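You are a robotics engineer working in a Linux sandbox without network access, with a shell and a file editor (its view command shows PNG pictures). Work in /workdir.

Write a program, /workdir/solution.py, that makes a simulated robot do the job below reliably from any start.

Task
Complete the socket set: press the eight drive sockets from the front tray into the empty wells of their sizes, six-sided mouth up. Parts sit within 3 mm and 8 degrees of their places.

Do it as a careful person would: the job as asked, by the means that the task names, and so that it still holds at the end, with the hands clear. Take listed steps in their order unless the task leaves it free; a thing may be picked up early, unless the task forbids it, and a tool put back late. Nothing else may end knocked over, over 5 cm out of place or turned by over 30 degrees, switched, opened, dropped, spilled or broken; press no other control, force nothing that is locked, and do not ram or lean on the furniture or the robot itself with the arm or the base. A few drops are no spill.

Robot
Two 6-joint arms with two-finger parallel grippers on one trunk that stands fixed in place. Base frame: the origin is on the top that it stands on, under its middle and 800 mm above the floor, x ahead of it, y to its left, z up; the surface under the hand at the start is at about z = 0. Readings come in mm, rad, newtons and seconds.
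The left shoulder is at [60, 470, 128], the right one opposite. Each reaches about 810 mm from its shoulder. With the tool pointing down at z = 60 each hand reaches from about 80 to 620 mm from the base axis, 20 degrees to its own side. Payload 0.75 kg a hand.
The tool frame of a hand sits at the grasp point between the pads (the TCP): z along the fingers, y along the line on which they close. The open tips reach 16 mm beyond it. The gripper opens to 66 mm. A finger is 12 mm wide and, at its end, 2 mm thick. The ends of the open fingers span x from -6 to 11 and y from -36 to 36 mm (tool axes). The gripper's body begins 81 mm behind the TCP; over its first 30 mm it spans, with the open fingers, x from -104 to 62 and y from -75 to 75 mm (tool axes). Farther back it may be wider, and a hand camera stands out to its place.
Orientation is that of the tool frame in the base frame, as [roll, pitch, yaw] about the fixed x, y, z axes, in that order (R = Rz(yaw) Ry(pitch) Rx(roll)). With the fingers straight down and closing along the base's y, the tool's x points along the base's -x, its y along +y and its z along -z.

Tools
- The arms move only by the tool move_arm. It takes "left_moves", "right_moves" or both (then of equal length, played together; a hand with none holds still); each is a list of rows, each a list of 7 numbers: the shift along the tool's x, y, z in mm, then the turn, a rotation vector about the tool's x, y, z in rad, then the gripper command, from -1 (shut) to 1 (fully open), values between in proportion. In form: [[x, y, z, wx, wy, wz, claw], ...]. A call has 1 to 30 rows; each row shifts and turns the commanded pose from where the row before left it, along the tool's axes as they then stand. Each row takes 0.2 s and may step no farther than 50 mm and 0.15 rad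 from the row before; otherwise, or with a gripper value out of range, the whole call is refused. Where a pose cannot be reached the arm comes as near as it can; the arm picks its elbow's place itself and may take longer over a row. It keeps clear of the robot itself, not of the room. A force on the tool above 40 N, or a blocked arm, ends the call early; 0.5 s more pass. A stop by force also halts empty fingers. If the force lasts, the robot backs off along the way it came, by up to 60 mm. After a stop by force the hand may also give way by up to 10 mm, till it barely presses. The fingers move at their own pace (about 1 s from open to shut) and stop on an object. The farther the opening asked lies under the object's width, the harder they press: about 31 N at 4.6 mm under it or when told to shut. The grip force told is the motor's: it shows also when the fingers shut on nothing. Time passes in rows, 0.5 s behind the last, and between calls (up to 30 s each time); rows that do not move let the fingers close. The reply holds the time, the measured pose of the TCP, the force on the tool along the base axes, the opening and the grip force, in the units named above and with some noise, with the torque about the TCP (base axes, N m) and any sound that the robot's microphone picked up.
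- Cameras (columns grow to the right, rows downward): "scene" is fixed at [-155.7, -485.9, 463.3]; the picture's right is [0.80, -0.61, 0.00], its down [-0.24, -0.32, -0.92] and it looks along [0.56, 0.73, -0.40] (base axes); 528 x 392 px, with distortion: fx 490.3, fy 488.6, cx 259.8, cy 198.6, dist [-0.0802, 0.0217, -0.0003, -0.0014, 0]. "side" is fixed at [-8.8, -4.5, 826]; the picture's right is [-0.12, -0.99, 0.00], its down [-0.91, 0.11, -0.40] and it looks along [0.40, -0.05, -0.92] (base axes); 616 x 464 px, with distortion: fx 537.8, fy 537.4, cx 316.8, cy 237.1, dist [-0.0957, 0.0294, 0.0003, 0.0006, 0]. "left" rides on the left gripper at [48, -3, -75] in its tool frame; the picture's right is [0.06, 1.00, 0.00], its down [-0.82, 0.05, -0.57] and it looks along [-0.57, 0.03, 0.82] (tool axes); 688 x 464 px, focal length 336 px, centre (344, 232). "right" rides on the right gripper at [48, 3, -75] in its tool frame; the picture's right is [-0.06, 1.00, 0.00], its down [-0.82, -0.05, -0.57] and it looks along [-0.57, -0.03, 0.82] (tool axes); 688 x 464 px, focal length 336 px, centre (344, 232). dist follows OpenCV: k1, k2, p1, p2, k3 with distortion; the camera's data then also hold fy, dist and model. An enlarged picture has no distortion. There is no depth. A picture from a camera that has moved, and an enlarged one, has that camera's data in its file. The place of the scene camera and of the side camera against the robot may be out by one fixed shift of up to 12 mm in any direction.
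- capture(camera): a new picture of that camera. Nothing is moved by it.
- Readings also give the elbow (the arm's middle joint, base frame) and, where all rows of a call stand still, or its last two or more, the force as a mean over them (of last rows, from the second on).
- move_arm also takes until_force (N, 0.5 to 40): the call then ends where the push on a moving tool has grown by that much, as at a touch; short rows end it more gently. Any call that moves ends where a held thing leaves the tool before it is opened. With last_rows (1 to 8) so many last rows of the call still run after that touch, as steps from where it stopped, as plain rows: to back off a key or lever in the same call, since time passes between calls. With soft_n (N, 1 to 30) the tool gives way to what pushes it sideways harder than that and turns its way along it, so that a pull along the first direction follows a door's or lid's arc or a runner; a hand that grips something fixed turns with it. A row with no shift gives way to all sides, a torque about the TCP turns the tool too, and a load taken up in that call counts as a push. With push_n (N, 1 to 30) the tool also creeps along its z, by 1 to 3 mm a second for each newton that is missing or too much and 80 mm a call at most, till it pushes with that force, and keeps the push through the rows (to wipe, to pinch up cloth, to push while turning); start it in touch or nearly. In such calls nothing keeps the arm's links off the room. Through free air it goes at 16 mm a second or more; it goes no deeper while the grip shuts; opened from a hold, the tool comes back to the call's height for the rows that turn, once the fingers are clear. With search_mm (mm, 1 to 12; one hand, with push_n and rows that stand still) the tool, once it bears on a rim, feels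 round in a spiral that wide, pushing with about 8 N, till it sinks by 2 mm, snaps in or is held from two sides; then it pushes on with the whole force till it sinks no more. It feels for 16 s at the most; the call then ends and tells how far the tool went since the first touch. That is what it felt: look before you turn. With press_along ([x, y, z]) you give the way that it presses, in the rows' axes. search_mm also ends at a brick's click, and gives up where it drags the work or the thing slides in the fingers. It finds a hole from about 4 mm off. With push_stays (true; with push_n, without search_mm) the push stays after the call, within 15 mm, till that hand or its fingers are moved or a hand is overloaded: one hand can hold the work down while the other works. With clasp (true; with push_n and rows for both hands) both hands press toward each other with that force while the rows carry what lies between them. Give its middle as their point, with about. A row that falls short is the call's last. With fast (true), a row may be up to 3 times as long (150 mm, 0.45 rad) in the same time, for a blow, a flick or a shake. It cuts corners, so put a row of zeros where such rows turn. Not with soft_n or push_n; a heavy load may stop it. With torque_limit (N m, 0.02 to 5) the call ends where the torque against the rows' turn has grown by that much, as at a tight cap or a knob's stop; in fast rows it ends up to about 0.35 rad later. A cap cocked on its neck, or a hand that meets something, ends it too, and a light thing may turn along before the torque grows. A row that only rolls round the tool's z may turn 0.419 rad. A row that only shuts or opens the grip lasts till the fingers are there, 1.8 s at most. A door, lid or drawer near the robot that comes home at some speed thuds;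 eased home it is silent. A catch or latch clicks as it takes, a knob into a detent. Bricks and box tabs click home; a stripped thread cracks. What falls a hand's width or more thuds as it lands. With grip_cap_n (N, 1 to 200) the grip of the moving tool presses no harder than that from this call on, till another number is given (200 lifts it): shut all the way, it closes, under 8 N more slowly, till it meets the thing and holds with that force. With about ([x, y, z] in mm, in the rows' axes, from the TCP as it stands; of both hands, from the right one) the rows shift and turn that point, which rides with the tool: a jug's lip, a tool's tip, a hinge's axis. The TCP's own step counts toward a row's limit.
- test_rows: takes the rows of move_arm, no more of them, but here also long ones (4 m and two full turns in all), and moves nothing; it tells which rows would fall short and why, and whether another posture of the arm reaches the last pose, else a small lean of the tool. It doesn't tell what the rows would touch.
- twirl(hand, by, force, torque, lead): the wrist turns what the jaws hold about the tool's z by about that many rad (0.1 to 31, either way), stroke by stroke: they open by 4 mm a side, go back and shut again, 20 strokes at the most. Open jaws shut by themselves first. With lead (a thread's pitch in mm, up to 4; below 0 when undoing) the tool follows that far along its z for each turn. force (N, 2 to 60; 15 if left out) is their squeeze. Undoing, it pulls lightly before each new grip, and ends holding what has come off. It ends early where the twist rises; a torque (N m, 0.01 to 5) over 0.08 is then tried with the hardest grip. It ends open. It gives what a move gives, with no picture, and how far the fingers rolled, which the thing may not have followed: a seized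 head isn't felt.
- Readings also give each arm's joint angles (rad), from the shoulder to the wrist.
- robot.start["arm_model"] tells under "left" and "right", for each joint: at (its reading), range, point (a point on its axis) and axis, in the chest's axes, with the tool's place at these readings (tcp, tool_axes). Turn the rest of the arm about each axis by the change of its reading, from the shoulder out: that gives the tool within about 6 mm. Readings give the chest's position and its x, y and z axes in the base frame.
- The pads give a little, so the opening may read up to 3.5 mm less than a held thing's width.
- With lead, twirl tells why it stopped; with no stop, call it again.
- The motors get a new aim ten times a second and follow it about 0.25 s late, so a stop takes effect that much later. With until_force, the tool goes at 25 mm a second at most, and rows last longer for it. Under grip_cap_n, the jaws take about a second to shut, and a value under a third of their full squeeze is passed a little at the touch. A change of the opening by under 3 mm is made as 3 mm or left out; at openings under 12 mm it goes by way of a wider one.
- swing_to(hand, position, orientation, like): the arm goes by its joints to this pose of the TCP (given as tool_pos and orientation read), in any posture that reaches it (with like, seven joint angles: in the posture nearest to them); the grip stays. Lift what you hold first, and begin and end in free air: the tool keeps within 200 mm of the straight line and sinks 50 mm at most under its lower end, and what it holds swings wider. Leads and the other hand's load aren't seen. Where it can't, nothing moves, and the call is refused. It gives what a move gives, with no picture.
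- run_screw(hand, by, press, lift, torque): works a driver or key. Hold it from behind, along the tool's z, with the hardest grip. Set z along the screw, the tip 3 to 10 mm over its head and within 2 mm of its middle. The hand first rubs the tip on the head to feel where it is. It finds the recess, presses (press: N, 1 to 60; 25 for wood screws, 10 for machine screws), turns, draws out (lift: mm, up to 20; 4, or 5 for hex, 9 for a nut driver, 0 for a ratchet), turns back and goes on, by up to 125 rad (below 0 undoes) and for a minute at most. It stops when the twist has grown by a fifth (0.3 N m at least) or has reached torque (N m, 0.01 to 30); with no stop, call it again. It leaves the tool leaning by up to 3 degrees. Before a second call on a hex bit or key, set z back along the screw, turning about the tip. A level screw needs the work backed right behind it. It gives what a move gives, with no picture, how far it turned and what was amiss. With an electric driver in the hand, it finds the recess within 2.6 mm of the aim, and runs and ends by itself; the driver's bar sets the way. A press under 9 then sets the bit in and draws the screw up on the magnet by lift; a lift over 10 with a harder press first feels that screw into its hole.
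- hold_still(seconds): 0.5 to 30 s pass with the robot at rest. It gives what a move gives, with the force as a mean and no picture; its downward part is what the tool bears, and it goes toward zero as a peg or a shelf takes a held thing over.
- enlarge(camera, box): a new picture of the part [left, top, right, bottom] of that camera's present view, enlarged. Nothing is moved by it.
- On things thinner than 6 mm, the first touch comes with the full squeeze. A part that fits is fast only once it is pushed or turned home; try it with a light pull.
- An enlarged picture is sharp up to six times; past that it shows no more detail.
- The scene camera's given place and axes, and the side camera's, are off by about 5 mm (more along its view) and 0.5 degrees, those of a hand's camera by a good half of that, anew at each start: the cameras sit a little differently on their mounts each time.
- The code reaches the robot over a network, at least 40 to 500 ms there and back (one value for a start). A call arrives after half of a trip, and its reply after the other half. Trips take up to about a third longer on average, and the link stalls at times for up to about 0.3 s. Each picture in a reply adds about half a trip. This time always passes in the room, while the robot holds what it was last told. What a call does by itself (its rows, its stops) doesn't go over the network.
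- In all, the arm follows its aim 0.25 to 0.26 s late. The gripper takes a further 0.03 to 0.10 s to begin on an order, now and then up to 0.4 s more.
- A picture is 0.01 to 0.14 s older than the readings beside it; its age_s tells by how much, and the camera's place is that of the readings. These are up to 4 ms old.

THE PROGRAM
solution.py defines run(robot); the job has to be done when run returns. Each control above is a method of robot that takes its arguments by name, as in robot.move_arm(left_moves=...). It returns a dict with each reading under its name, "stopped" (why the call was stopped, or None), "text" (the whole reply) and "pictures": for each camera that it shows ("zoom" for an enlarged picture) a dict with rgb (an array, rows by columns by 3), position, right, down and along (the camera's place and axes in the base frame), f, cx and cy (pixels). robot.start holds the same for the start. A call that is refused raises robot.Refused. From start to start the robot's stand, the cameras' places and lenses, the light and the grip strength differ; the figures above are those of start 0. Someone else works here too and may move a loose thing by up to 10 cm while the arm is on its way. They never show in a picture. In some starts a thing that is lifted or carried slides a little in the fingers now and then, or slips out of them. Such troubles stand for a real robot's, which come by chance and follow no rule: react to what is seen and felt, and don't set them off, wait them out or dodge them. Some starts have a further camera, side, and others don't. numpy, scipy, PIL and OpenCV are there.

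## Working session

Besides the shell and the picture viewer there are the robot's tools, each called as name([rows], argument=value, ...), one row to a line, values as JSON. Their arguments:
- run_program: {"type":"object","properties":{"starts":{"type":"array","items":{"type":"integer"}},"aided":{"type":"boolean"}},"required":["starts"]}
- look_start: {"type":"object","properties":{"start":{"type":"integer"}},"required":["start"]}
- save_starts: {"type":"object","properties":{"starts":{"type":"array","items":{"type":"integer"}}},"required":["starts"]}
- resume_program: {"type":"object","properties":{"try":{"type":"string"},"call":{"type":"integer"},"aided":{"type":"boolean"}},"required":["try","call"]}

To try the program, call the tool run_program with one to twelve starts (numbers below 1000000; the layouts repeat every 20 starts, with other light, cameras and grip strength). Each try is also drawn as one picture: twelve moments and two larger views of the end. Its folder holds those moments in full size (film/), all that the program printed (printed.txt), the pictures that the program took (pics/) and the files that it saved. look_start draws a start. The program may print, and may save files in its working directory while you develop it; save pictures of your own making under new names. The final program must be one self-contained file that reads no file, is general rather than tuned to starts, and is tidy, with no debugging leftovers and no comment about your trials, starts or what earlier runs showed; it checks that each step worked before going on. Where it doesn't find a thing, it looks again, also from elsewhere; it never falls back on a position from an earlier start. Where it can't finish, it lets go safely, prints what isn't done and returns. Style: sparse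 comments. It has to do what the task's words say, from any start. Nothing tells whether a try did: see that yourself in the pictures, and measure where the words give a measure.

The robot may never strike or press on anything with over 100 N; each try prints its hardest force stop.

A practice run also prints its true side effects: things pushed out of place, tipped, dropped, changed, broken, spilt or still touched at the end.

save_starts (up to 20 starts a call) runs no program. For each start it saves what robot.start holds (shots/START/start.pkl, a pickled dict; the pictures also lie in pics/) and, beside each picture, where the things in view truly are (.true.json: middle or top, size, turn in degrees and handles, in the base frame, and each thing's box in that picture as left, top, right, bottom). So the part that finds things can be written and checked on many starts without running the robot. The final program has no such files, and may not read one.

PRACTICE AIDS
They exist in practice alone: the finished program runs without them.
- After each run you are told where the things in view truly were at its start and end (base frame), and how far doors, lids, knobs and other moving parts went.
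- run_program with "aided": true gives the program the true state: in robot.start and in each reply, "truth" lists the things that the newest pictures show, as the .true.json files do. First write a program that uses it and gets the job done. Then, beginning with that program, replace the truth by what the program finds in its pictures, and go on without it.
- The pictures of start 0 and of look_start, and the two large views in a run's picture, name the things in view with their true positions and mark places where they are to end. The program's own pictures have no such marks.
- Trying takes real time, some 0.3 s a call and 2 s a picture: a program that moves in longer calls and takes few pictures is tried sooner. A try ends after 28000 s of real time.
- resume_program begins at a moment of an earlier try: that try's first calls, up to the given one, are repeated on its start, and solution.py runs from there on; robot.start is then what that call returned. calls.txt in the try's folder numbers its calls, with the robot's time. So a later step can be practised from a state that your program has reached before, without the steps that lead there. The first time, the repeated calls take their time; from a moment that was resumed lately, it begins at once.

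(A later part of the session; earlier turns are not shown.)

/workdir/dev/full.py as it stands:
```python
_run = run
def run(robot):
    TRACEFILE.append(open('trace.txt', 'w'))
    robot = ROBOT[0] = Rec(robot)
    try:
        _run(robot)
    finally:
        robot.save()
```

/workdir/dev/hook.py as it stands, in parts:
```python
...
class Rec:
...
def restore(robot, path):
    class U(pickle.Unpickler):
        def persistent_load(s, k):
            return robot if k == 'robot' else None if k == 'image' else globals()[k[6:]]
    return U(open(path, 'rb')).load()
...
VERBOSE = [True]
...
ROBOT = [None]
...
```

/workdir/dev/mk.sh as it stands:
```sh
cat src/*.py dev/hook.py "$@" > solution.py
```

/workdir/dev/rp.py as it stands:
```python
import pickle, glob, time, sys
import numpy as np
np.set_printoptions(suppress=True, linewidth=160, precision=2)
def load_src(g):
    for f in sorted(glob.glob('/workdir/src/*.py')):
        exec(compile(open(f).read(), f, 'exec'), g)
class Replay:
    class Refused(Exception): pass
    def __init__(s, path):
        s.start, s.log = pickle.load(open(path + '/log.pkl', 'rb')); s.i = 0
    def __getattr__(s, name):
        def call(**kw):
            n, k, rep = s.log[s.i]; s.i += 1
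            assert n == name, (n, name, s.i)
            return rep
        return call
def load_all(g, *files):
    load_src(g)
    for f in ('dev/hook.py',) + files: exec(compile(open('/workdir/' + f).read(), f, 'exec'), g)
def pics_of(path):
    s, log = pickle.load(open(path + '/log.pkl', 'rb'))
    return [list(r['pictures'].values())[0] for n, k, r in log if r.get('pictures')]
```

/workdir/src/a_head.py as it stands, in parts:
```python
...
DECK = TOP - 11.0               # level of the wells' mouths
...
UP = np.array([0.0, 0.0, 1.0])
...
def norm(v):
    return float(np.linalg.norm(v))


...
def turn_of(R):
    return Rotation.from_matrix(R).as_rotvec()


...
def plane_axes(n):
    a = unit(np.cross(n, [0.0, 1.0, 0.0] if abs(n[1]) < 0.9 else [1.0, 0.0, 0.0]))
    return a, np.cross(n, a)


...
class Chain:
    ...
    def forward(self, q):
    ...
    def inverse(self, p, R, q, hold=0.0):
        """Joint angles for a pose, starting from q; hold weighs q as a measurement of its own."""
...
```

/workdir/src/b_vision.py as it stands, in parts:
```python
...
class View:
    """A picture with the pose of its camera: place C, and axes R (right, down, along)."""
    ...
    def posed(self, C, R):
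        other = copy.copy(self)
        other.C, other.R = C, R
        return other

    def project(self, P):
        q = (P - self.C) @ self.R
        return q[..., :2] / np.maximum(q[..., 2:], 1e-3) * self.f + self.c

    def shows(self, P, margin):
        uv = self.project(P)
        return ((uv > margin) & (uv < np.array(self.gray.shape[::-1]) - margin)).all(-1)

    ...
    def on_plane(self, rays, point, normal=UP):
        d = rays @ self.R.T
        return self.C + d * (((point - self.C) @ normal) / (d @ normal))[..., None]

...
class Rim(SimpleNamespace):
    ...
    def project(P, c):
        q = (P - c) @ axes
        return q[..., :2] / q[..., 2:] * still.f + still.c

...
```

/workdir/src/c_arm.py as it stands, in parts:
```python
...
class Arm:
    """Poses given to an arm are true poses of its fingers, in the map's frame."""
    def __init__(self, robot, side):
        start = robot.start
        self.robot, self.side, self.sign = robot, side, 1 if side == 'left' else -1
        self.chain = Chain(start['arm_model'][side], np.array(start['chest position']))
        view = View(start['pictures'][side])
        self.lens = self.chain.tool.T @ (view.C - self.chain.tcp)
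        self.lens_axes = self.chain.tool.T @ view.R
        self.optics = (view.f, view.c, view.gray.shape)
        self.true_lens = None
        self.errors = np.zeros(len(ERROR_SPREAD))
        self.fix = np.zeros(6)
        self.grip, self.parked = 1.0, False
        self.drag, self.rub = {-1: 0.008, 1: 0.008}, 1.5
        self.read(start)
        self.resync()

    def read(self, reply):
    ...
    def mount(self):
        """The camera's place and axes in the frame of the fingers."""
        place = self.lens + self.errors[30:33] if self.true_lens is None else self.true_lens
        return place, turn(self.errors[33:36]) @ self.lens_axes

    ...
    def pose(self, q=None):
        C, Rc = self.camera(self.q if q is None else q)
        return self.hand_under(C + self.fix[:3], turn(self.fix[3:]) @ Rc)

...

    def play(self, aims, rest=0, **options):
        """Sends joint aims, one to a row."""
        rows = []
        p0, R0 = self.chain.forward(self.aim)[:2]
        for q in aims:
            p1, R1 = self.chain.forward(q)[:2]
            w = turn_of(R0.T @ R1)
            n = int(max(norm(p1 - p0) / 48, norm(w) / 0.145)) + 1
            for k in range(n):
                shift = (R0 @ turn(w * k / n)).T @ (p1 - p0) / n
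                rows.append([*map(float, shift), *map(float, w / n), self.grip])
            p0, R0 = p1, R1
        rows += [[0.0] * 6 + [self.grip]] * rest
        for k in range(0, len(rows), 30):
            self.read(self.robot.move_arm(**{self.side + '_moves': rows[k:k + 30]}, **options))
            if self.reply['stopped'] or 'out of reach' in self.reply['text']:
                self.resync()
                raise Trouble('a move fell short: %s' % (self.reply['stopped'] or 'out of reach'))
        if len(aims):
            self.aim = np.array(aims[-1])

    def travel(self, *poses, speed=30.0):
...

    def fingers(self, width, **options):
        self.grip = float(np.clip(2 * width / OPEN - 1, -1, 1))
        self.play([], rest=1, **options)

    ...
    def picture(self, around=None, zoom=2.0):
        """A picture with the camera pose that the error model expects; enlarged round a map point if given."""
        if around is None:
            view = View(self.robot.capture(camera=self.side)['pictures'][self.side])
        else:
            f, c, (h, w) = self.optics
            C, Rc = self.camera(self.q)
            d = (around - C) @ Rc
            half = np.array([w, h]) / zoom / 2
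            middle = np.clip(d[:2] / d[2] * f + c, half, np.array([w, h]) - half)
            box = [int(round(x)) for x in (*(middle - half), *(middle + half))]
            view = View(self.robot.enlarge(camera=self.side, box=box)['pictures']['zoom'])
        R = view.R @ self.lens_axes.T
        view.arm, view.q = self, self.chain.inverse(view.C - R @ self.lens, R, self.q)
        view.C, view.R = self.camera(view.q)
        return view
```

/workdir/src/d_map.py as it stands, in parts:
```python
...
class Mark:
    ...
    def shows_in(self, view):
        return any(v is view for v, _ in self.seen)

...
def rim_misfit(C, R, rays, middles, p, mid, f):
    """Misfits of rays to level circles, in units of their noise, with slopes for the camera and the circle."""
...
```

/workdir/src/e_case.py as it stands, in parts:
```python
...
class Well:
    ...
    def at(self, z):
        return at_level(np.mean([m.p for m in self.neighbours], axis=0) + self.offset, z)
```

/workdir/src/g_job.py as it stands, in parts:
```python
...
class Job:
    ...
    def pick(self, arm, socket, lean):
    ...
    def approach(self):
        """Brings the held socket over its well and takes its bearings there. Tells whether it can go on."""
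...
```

```bash
cd /workdir && cat > dev/z7.py <<'E'
import sys
from rp import *
load_all(globals())
VERBOSE[0] = False
def KEEP(*a): pass
rp = Replay('runs/036_start25'); rp.i = 106; robot = ROBOT[0] = Rec(rp)
job = restore(robot, 'runs/036_start25/pick106.job')
s = min(job.sockets, key=lambda s: abs(s.radius - 9.7))
arm = job.arms[0]
job.pick(arm, s, 0)
print('lens', arm.true_lens, arm.lens + arm.errors[30:33], arm.errors[33:36])
job.approach()
view = job.map.views[-1]; hold = job.hold
im = cv2.resize(rp.log[rp.i - 1][2]['pictures']['left']['rgb'], None, fx=2, fy=2, interpolation=cv2.INTER_CUBIC)
def circ(c, r, col, n=UP):
    a, b = plane_axes(n); t = np.arange(0, 6.28, 0.2)
    for u in view.project(c + r * (np.cos(t)[:, None] * a + np.sin(t)[:, None] * b)): cv2.circle(im, tuple(np.rint(2 * u + 0.5).astype(int)), 1, col, -1)
for m in job.map.marks:
    if m.present and view.shows(m.p, 0) and norm(m.p - view.C) < 330: circ(m.p, m.outer, (0, 255, 0) if m.shows_in(view) else (255, 0, 0))
p, R = arm.pose()
circ(p + R @ hold.top, s.radius, (0, 255, 255), R @ hold.axis); circ(p + R @ hold.foot, s.radius, (255, 255, 0), R @ hold.axis)
circ(s.well.at(DECK), s.well.radius + 1.5, (255, 0, 255))
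cv2.imwrite('v/a.png', im[:, 200:1180, ::-1])
print('C', view.C, 'top', p + R @ hold.top, 'foot', p + R @ hold.foot)
for m in job.map.marks:
    if m.shows_in(view):
        rim = [r for v, r in m.seen if v is view][0]
        print(m.p, len(m.seen), 'res %.2f' % np.median(np.abs(rim_misfit(view.C, view.R, rim.rays, rim.middle, m.p, m.mid, view.f)[0])), view.on_plane(rim.middle, m.p) - m.p)
print([(t['centre'], t['size'][0], t['tilt']) for t in rp.log[rp.i - 1][2]['truth'] if 'drive socket' in t['name']])
E
python dev/z7.py
```

```text
lens [ 48.2   -1.51 -74.48] [ 47.02  -1.04 -73.47] [ 0.01 -0.   -0.  ]
C [445.11 219.84 155.49] top [453.31 169.61  75.5 ] foot [456.15 169.16  48.58]
[451.57 -33.67  38.02] 10 res 0.54 [ 0.2  -0.12 -0.  ]
[457.62 193.05  37.98] 9 res 0.30 [ 0.05 -0.01 -0.  ]
[454.12 120.19  38.  ] 9 res 0.31 [-0.01  0.04 -0.  ]
[453.78 211.43  37.99] 9 res 0.27 [ 0.06 -0.04  0.  ]
[413.63 212.72  38.  ] 9 res 0.79 [ 0.03 -0.02  0.  ]
[393.72 213.88  38.03] 8 res 0.35 [ 0.17 -0.    0.  ]
[373.31 214.7   38.04] 7 res 0.28 [ 0.16  0.05 -0.  ]
[452.01  -6.47  38.02] 6 res 0.66 [-0.05  0.16  0.  ]
[([261.0, 108.0, 23.0], 30.0, 0), ([260.0, -64.0, 23.0], 27.0, 0), ([260.0, 22.0, 23.0], 24.0, 0), ([460.0, 177.0, 63.0], 21.0, 6), ([260.0, -150.0, 21.0], 19.0, 0), ([437.0, 217.0, 25.0], 17.0, 0), ([279.0, 65.0, 20.0], 14.0, 0), ([228.0, 220.0, 26.0], 12.0, 0), ([462.0, 198.0, 25.0], 19.0, 0), ([460.0, 151.0, 25.0], 22.0, 0), ([458.0, 216.0, 25.0], 18.0, 0), ([460.0, 125.0, 23.0], 24.0, 0), ([418.0, 217.0, 25.0], 17.0, 0), ([398.0, 218.0, 25.0], 17.0, 0)]
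```

View /workdir/v/a.png

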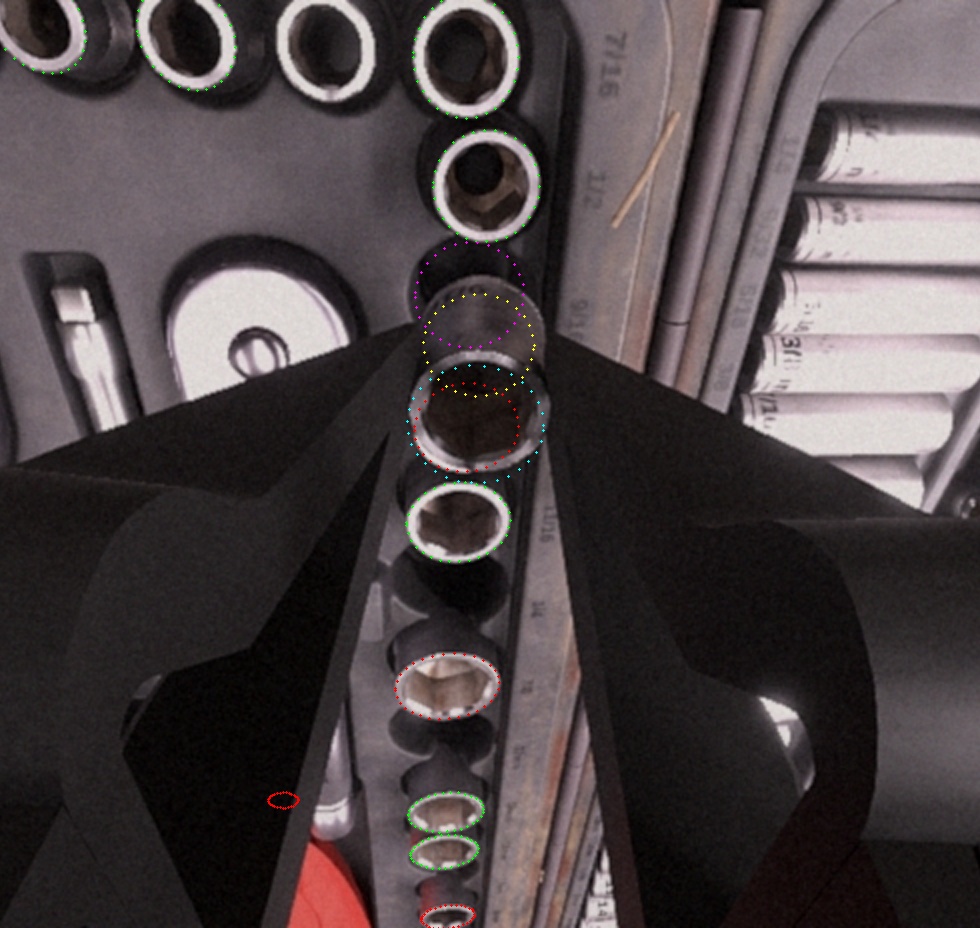

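```bash
cd /workdir && cat >> dev/z7.py <<'E'
ims = []
for k, key in ((115, 'zoom'), (120, 'zoom')):
    pic = rp.log[k][2]['pictures'][key]; print({a: b for a, b in pic.items() if a != 'rgb'}, rp.log[k][1])
    view = View(pic).posed(*arm.mount()); im = pic['rgb'].copy()
    for c, col in ((hold.top, (0, 255, 255)), (hold.foot, (255, 255, 0))):
        a, b = plane_axes(hold.axis); t = np.arange(0, 6.28, 0.1)
        for u in view.project(c + s.radius * (np.cos(t)[:, None] * a + np.sin(t)[:, None] * b)): cv2.circle(im, tuple(np.rint(u).astype(int)), 1, col, -1)
    ims.append(im[:, 100:600])
pic = rp.log[121][2]['pictures']['left']; print({a: b for a, b in pic.items() if a != 'rgb'})
cv2.imwrite('v/a.png', np.hstack(ims)[..., ::-1])
print(hold.top, hold.axis, arm.mount()[0])
E
python dev/z7.py | tail -4
```

```text
{'position': array([254.3, 185. , 117.7]), 'right': array([0.83, 0.55, 0.03]), 'down': array([ 0.45, -0.7 ,  0.56]), 'along': array([ 0.33, -0.45, -0.83]), 'f': 1344.2, 'cx': 352.0, 'cy': 372.0, 'age_s': 0.04} {'camera': 'left', 'box': [256, 139, 428, 255]}
{'position': array([449.9, 219.7, 158.9]), 'right': array([ 0.99, -0.  ,  0.13]), 'down': array([-0.07, -0.84,  0.54]), 'along': array([ 0.11, -0.54, -0.83]), 'f': 1344.2, 'cx': 360.0, 'cy': 332.0, 'age_s': 0.019} {'camera': 'left', 'box': [254, 149, 426, 265]}
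{'position': array([450. , 219.7, 159. ]), 'right': array([ 0.99, -0.  ,  0.13]), 'down': array([-0.08, -0.84,  0.54]), 'along': array([ 0.11, -0.54, -0.83]), 'f': 336.1, 'cx': 344.0, 'cy': 232.0, 'age_s': 0.046}
[-0.41 -0.27  6.09] [-0.02  0.    1.  ] [ 48.2   -1.51 -74.48]
```

View /workdir/v/a.png

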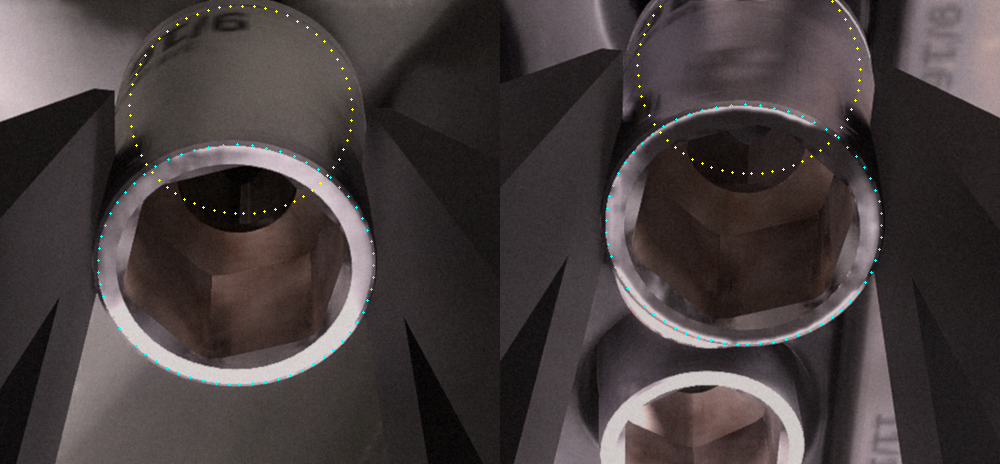

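```bash
cd /workdir && cat > dev/z8.py <<'E'
import sys
from rp import *
load_all(globals())
for run in sys.argv[1:]:
    rp = Replay('runs/' + run)
    st = rp.start
    if 'arm_model' not in st: st = Replay('runs/034_' + run[4:]).start
    for side in ('left', 'right'):
        arm = Arm(type('R', (), {'start': st}), side)
        last, L, A, own = None, [], [], []
        for n, k, rep in rp.log:
            if n == 'move_arm': last = rep
            elif k.get('camera') == side and last:
                pic = list(rep['pictures'].values())[0]
                R = Rotation.from_euler('xyz', last[side + '_orientation']).as_matrix(); p = np.array(last[side + '_tool_pos'])
                Rc = Rotation.from_matrix(np.column_stack([pic['right'], pic['down'], pic['along']])).as_matrix()
                L.append(R.T @ (pic['position'] - p)); A.append(turn_of(R.T @ Rc @ arm.lens_axes.T))
                keys = [x for x in rep if x not in ('pictures', 'text')]
        R = Rotation.from_euler('xyz', st[side + '_orientation']).as_matrix()
        print(run, side, 'lens', arm.lens, 'from replies', np.median(L, 0) - arm.lens, '+-', np.std(L, 0), 'axes', 1e3 * np.median(A, 0), 'start tcp', R.T @ (arm.chain.tcp - st[side + '_tool_pos']), 1e3 * turn_of(R.T @ arm.chain.tool))
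    del rp
print(keys)
E
python dev/z8.py 034_start25 034_start20 034_start23 034_start24 034_start26 034_start27 034_start29 034_start31
```

```text
034_start25 left lens [ 46.48  -2.48 -74.67] from replies [1.09 0.4  0.16] +- [0.7  0.24 0.33] axes [-0.12  0.2  -0.27] start tcp [0.1 0.2 0. ] [-0.13  0.68  1.  ]
034_start25 right lens [ 47.88   4.02 -75.58] from replies [-0.9  -0.22 -0.03] +- [0.71 0.32 0.19] axes [ 0.07 -0.2  -0.57] start tcp [-0.1  0.   0.1] [0.71 0.89 0.48]
034_start20 left lens [ 48.17  -3.35 -74.47] from replies [-0.42 -0.36 -0.18] +- [0.57 0.22 0.22] axes [-0.41 -0.67 -0.59] start tcp [-0.  -0.2 -0. ] [ 0.54  0.66 -0.86]
034_start20 right lens [ 46.83   2.09 -75.34] from replies [ 0.16 -0.1  -0.26] +- [0.66 0.25 0.18] axes [-0.56  0.59  0.2 ] start tcp [ 0.  -0.2 -0.1] [-0.39  0.21  0.27]
034_start23 left lens [ 48.13  -2.87 -74.75] from replies [-0.   -0.64 -0.08] +- [0.4  0.34 0.22] axes [-0.18 -0.15 -0.05] start tcp [ 0.1  0.  -0.2] [0.61 0.57 0.42]
034_start23 right lens [ 47.76   1.81 -75.46] from replies [ 0.3   0.45 -0.09] +- [0.47 0.46 0.24] axes [ 0.31 -0.17 -0.57] start tcp [-0.1  0.2  0.1] [-0.58  0.29 -0.81]
034_start24 left lens [ 48.09  -3.84 -74.77] from replies [-0.36  0.23  0.07] +- [0.56 0.2  0.17] axes [-0.78 -0.09 -0.14] start tcp [0.2  0.2  0.01] [-0.61 -1.09 -0.15]
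034_start24 right lens [ 46.79   1.63 -75.42] from replies [ 1.09  0.38 -0.12] +- [0.69 0.21 0.21] axes [-0.01  0.79 -0.02] start tcp [0.1 0.2 0.1] [ 1.13 -0.77 -0.6 ]
034_start26 left lens [ 48.42  -2.65 -74.69] from replies [-0.12 -0.43 -0.07] +- [0.27 0.49 0.27] axes [0.08 0.95 0.1 ] start tcp [-0.1  0.1  0.1] [-0.94 -0.17  0.34]
034_start26 right lens [ 48.15   1.86 -75.57] from replies [0.13 0.84 0.02] +- [0.3  0.66 0.2 ] axes [ 0.21 -0.71 -0.55] start tcp [-0.2  0.   0.2] [-0.68  0.05 -0.59]
034_start27 left lens [ 47.3   -3.88 -74.67] from replies [-0.25  0.42 -0.03] +- [0.27 0.58 0.34] axes [-0.06  0.31 -0.25] start tcp [ 0.2 -0.2 -0.2] [ 1.01 -0.76 -0.7 ]
034_start27 right lens [ 46.7    3.24 -75.33] from replies [ 0.1  -0.37 -0.21] +- [0.31 0.59 0.21] axes [-0.04 -0.59 -0.13] start tcp [-0.   0.2  0.1] [ 0.67 -0.45  0.8 ]
034_start29 left lens [ 48.46  -2.4  -74.59] from replies [-0.02 -0.74 -0.1 ] +- [0.21 0.68 0.46] axes [-0.77 -0.57 -0.81] start tcp [-0.1  0.4  0.3] [ 0.2 -0.3 -1.3]
034_start29 right lens [ 48.6    1.87 -75.72] from replies [-0.12  0.17  0.05] +- [0.24 0.78 0.26] axes [-0.41  0.86 -0.06] start tcp [-0.2  0.1  0.1] [-0.42 -0.2  -0.01]
034_start31 left lens [ 47.04  -2.39 -74.9 ] from replies [0.42 0.14 0.06] +- [0.54 0.18 0.17] axes [-0.78  0.05 -0.41] start tcp [-0.  -0.   0.2] [-0.57  0.1  -0.07]
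034_start31 right lens [ 48.74   3.61 -75.15] from replies [-0.25 -0.06 -0.04] +- [0.55 0.21 0.16] axes [-0.23  0.13 -0.08] start tcp [-0.1 -0.  -0. ] [ 0.18  0.79 -0.62]
['stopped', '2.00 times; it has an f, cx and cy of its own']
```

```bash
cd /workdir && cat > dev/z9.py <<'E'
import sys
from rp import *
load_all(globals())
for run in sys.argv[1:]:
    rp = Replay('runs/' + run); st = rp.start
    for side in ('left', 'right'):
        arm = Arm(type('R', (), {'start': st}), side)
        last, A, b, W, ages = None, [], [], [], []
        for n, k, rep in rp.log:
            if n == 'move_arm': last = rep
            elif k.get('camera') == side and last:
                pic = list(rep['pictures'].values())[0]
                R = Rotation.from_euler('xyz', last[side + '_orientation']).as_matrix(); p = np.array(last[side + '_tool_pos'])
                Rc = Rotation.from_matrix(np.column_stack([pic['right'], pic['down'], pic['along']])).as_matrix()
                A.append(np.hstack([R, np.eye(3)[:, :2]])); b.append(pic['position'] - p); W.append((R, Rc))
        A, b = np.array(A), np.array(b)
        x = np.linalg.lstsq(A.reshape(-1, 5), b.ravel(), rcond=None)[0]; res = b - A @ x
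        M = np.array([turn_of(R.T @ Rc @ arm.lens_axes.T) for R, Rc in W]); B = np.array([np.hstack([np.eye(3), R.T[:, :2]]) for R, Rc in W])
        y = np.linalg.lstsq(B.reshape(-1, 5), M.ravel(), rcond=None)[0]
        print(run[4:], side, len(b), 'lens', x[:3], 'shift', x[3:], 'res', res.std(0), 'max %.1f' % np.abs(res).max(), '| turn sd', 1e3 * M.std(0), 'base turn', 1e3 * y[3:], 'res', 1e3 * (M - B @ y).std(0))
    del rp
E
python dev/z9.py 034_start25 034_start20 034_start23 034_start24 034_start26 034_start27 034_start29 034_start31; python - <<'E'
import pickle
s, log = pickle.load(open('runs/034_start25/log.pkl','rb'))
for n,k,r in log:
    if n=='capture': print([ (a, b if a!='pictures' else '') for a,b in r.items()]); break
print([a for a in log[3][2]], log[3][2].get('pictures'))
E
```

```text
start25 left 51 lens [ 47.59  -2.93 -74.63] shift [0.93 0.57] res [0.18 0.19 0.32] max 1.7 | turn sd [1.34 0.96 0.64] base turn [-0.62 -0.11] res [1.29 0.94 0.63]
start25 right 34 lens [ 47.54   2.87 -75.57] shift [-0.43  1.08] res [0.17 0.14 0.19] max 0.5 | turn sd [0.82 0.66 0.55] base turn [ 0.29 -0.12] res [0.79 0.65 0.55]
start20 left 78 lens [ 47.54  -2.95 -74.64] shift [-0.57 -0.74] res [0.19 0.16 0.23] max 1.0 | turn sd [0.75 0.94 0.71] base turn [-0.95  0.23] res [0.69 0.79 0.71]
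start20 right 40 lens [ 47.6    2.75 -75.56] shift [ 0.85 -0.62] res [0.18 0.18 0.15] max 0.5 | turn sd [0.86 1.01 0.66] base turn [-1.39 -0.23] res [0.73 0.65 0.65]
start23 left 48 lens [ 47.59  -2.91 -74.78] shift [-0.78 -0.04] res [0.16 0.18 0.18] max 0.5 | turn sd [0.71 0.61 0.73] base turn [-0.02  0.01] res [0.71 0.61 0.73]
start23 right 36 lens [ 47.57   2.89 -75.46] shift [-0.05 -0.96] res [0.2  0.18 0.2 ] max 0.5 | turn sd [0.65 0.72 0.55] base turn [-0.11 -0.34] res [0.64 0.68 0.55]
start24 left 53 lens [ 47.67  -2.98 -74.71] shift [-0.54 -0.63] res [0.18 0.19 0.16] max 0.5 | turn sd [0.66 0.73 0.64] base turn [-0.48 -0.1 ] res [0.63 0.69 0.63]
start24 right 51 lens [ 47.61   2.85 -75.54] shift [ 0.66 -0.86] res [0.15 0.17 0.22] max 0.6 | turn sd [0.77 0.97 0.65] base turn [-0.69 -0.44] res [0.74 0.84 0.63]
start26 left 50 lens [ 47.63  -2.86 -74.73] shift [-0.73  0.33] res [0.2  0.16 0.27] max 1.2 | turn sd [0.85 1.01 0.67] base turn [ 1.06 -0.11] res [0.74 0.89 0.65]
start26 right 35 lens [ 47.51   2.89 -75.5 ] shift [-0.52 -0.91] res [0.16 0.16 0.23] max 0.6 | turn sd [0.95 0.89 0.8 ] base turn [ 0.97 -0.57] res [0.69 0.85 0.79]
start27 left 49 lens [ 47.67  -2.91 -74.81] shift [ 0.43 -0.8 ] res [0.19 0.17 0.33] max 1.9 | turn sd [1.04 0.92 0.73] base turn [ 0.24 -0.16] res [1.04 0.9  0.73]
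start27 right 65 lens [ 47.56   2.78 -75.52] shift [0.88 0.35] res [0.19 0.19 0.21] max 0.8 | turn sd [0.8  0.72 0.69] base turn [0.06 0.09] res [0.8  0.71 0.7 ]
start29 left 58 lens [ 47.61  -2.91 -74.53] shift [-0.85  0.68] res [0.17 0.16 0.41] max 2.5 | turn sd [0.99 1.11 0.7 ] base turn [-1.37 -0.2 ] res [0.76 0.94 0.69]
start29 right 39 lens [ 47.58   2.73 -75.57] shift [-0.83 -0.91] res [0.16 0.19 0.22] max 0.8 | turn sd [1.33 0.98 0.61] base turn [-1.18 -0.04] res [1.26 0.79 0.56]
start31 left 66 lens [ 47.52  -2.87 -74.8 ] shift [0.48 0.65] res [0.17 0.16 0.15] max 0.5 | turn sd [0.84 0.66 0.61] base turn [-0.79 -0.4 ] res [0.65 0.62 0.61]
start31 right 49 lens [ 48.15   2.89 -75.13] shift [-0.52  0.63] res [0.17 0.17 0.16] max 0.5 | turn sd [0.75 0.76 0.53] base turn [-0.47 -0.28] res [0.75 0.67 0.53]
[('stopped', None), ('text', 'taken'), ('taken', ''), ('pictures', '')]
['stopped', 'text', 'clock', 'left_tool_pos', 'left_orientation', 'left_wrist_force', 'left_moment', 'left_grip_width', 'left_finger_force', 'left_joint angles', 'left_elbow', 'right_tool_pos', 'right_orientation', 'right_wrist_force', 'right_moment', 'right_grip_width', 'right_finger_force', 'right_joint angles', 'right_elbow', "left joints allow a turn about the tool's z of", 'chest position', 'chest axes', 'pictures'] {}
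```

```bash
cd /workdir && cat > dev/z10.py <<'E'
import sys
from rp import *
load_all(globals())
for run in sys.argv[1:]:
    rp = Replay('runs/' + run); st = rp.start
    for side in ('left', 'right'):
        last, A, b, info = None, [], [], []
        for i, (n, k, rep) in enumerate(rp.log):
            if n == 'move_arm': last, lk = rep, k
            elif k.get('camera') == side and last:
                pic = list(rep['pictures'].values())[0]
                R = Rotation.from_euler('xyz', last[side + '_orientation']).as_matrix(); p = np.array(last[side + '_tool_pos'])
                rows = np.array(lk[side + '_moves'])
                A.append(np.hstack([R, np.eye(3)[:, :2]])); b.append(pic['position'] - p); info.append((i + 1, n, len(rows), rows[-3:, :3].sum(0).round(1), p, last[side + '_grip_width']))
        A, b = np.array(A), np.array(b)
        x = np.linalg.lstsq(A.reshape(-1, 5), b.ravel(), rcond=None)[0]; res = b - A @ x
        for r, f in zip(res, info):
            if norm(r) > 0.75: print(run[4:], side, r, *f)
    del rp
E
python dev/z10.py 034_start25 034_start20 034_start26 034_start27 034_start29 034_start28 034_start32
```

```text
start25 left [ 0.06  0.24 -0.81] 245 capture 3 [ 0.8 -0.8  3.6] [455.6  95.3  79. ] 24.2
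start25 left [ 0.21 -0.56  1.75] 278 enlarge 3 [ -1.2   7.7 -46.7] [457.3  89.6  75.2] 20.1
start20 left [ 0.04 -0.28  0.88] 71 enlarge 13 [-4.6 -1.8  0.6] [493.1  34.9  91.1] 66.1
start20 left [-0.07 -0.05  0.98] 447 enlarge 3 [-21.4   3.6 -44.2] [508.3  30.7  71.3] 23.4
start26 left [-0.01 -0.36 -0.93] 194 enlarge 3 [ 0.7 -0.2  1.4] [505.9  36.6  55.1] 27.8
start26 left [-0.05  0.04  1.17] 307 enlarge 3 [ -0.2   3.5 -45.3] [493.5 219.1  77.3] 8.3
start27 left [-0.32  0.09  0.71] 192 enlarge 3 [-14.1   5.3 -43.4] [458.7  41.2  76.1] 19.3
start27 left [-0.1  -0.03  1.85] 595 capture 6 [ -1.  -22.5   1.3] [283.  -26.7 150.5] 65.9
start27 right [-0.76  0.79  0.17] 586 capture 6 [ 0.3 22.2  0.2] [ 282.4 -141.1  148.9] 66.1
start29 left [ 0.13 -0.2  -2.55] 157 enlarge 5 [ -2.1 -12.6  -6.4] [323.8 -58.7  95.8] 24.2
start29 left [-0.22 -0.02 -0.95] 408 capture 3 [ 1.1 -0.5  5. ] [504.5 176.3  84.1] 18.7
start29 right [-0.08 -0.27 -0.84] 200 capture 3 [0.6 0.5 2.7] [ 326.1 -218.2   79.4] 13.3
start32 left [-0.11 -0.12 -0.85] 192 enlarge 3 [-0.6 -0.7  4.9] [439.8 219.2  79.9] 13.0
start32 left [-0.11 -0.12 -0.95] 193 capture 3 [-0.6 -0.7  4.9] [439.8 219.2  79.9] 13.0
```

```bash
cd /workdir && python - <<'E'
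def sub(path, a, b):
    s = open(path).read()
    assert s.count(a) == 1, (path, a, s.count(a))
    open(path, 'w').write(s.replace(a, b))
c = 'src/c_arm.py'
sub(c, """        R = view.R @ self.lens_axes.T
        view.arm, view.q = self, self.chain.inverse(view.C - R @ self.lens, R, self.q)
""", """        view.arm, view.q = self, self.q
""")
sub(c, """        if around is None:
""", """        if not self.rested:
            self.play([], rest=1)
        if around is None:
""")
sub(c, """        rows = []
        p0, R0 = self.chain.forward(self.aim)[:2]
""", """        rows, self.rested = [], not aims
        p0, R0 = self.chain.forward(self.aim)[:2]
""")
sub(c, """        if len(aims):
            self.aim = np.array(aims[-1])
""", """        if aims:
            self.aim = aims[-1]
""")
sub(c, "        self.grip, self.parked = 1.0, False\n", "        self.grip, self.parked, self.rested = 1.0, False, True\n")
sub(c, "    def play(self, aims, rest=0, **options):", "    def play(self, aims, rest):")
sub(c, "rows[k:k + 30]}, **options))", "rows[k:k + 30]}))")
sub(c, "    def fingers(self, width, **options):", "    def fingers(self, width):")
sub(c, "self.play([], rest=1, **options)", "self.play([], rest=1)")
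E
grep -n 'play(' src/*.py; sh dev/mk.sh dev/full.py && python -c "import solution"
```

```text
src/c_arm.py:100:    def play(self, aims, rest):
src/c_arm.py:135:        self.play(aims, rest=1)
src/c_arm.py:160:        self.play([self.aim + dq * k / rows for k in range(1, rows + 1)], rest=1)
src/c_arm.py:210:        self.play(aims, rest=1)
src/c_arm.py:219:        self.play([], rest=1)
src/c_arm.py:227:            self.play([], rest=1)
src/g_job.py:210:        arm.play([], rest=2)
src/g_job.py:338:            arm.play([], rest=4)
```

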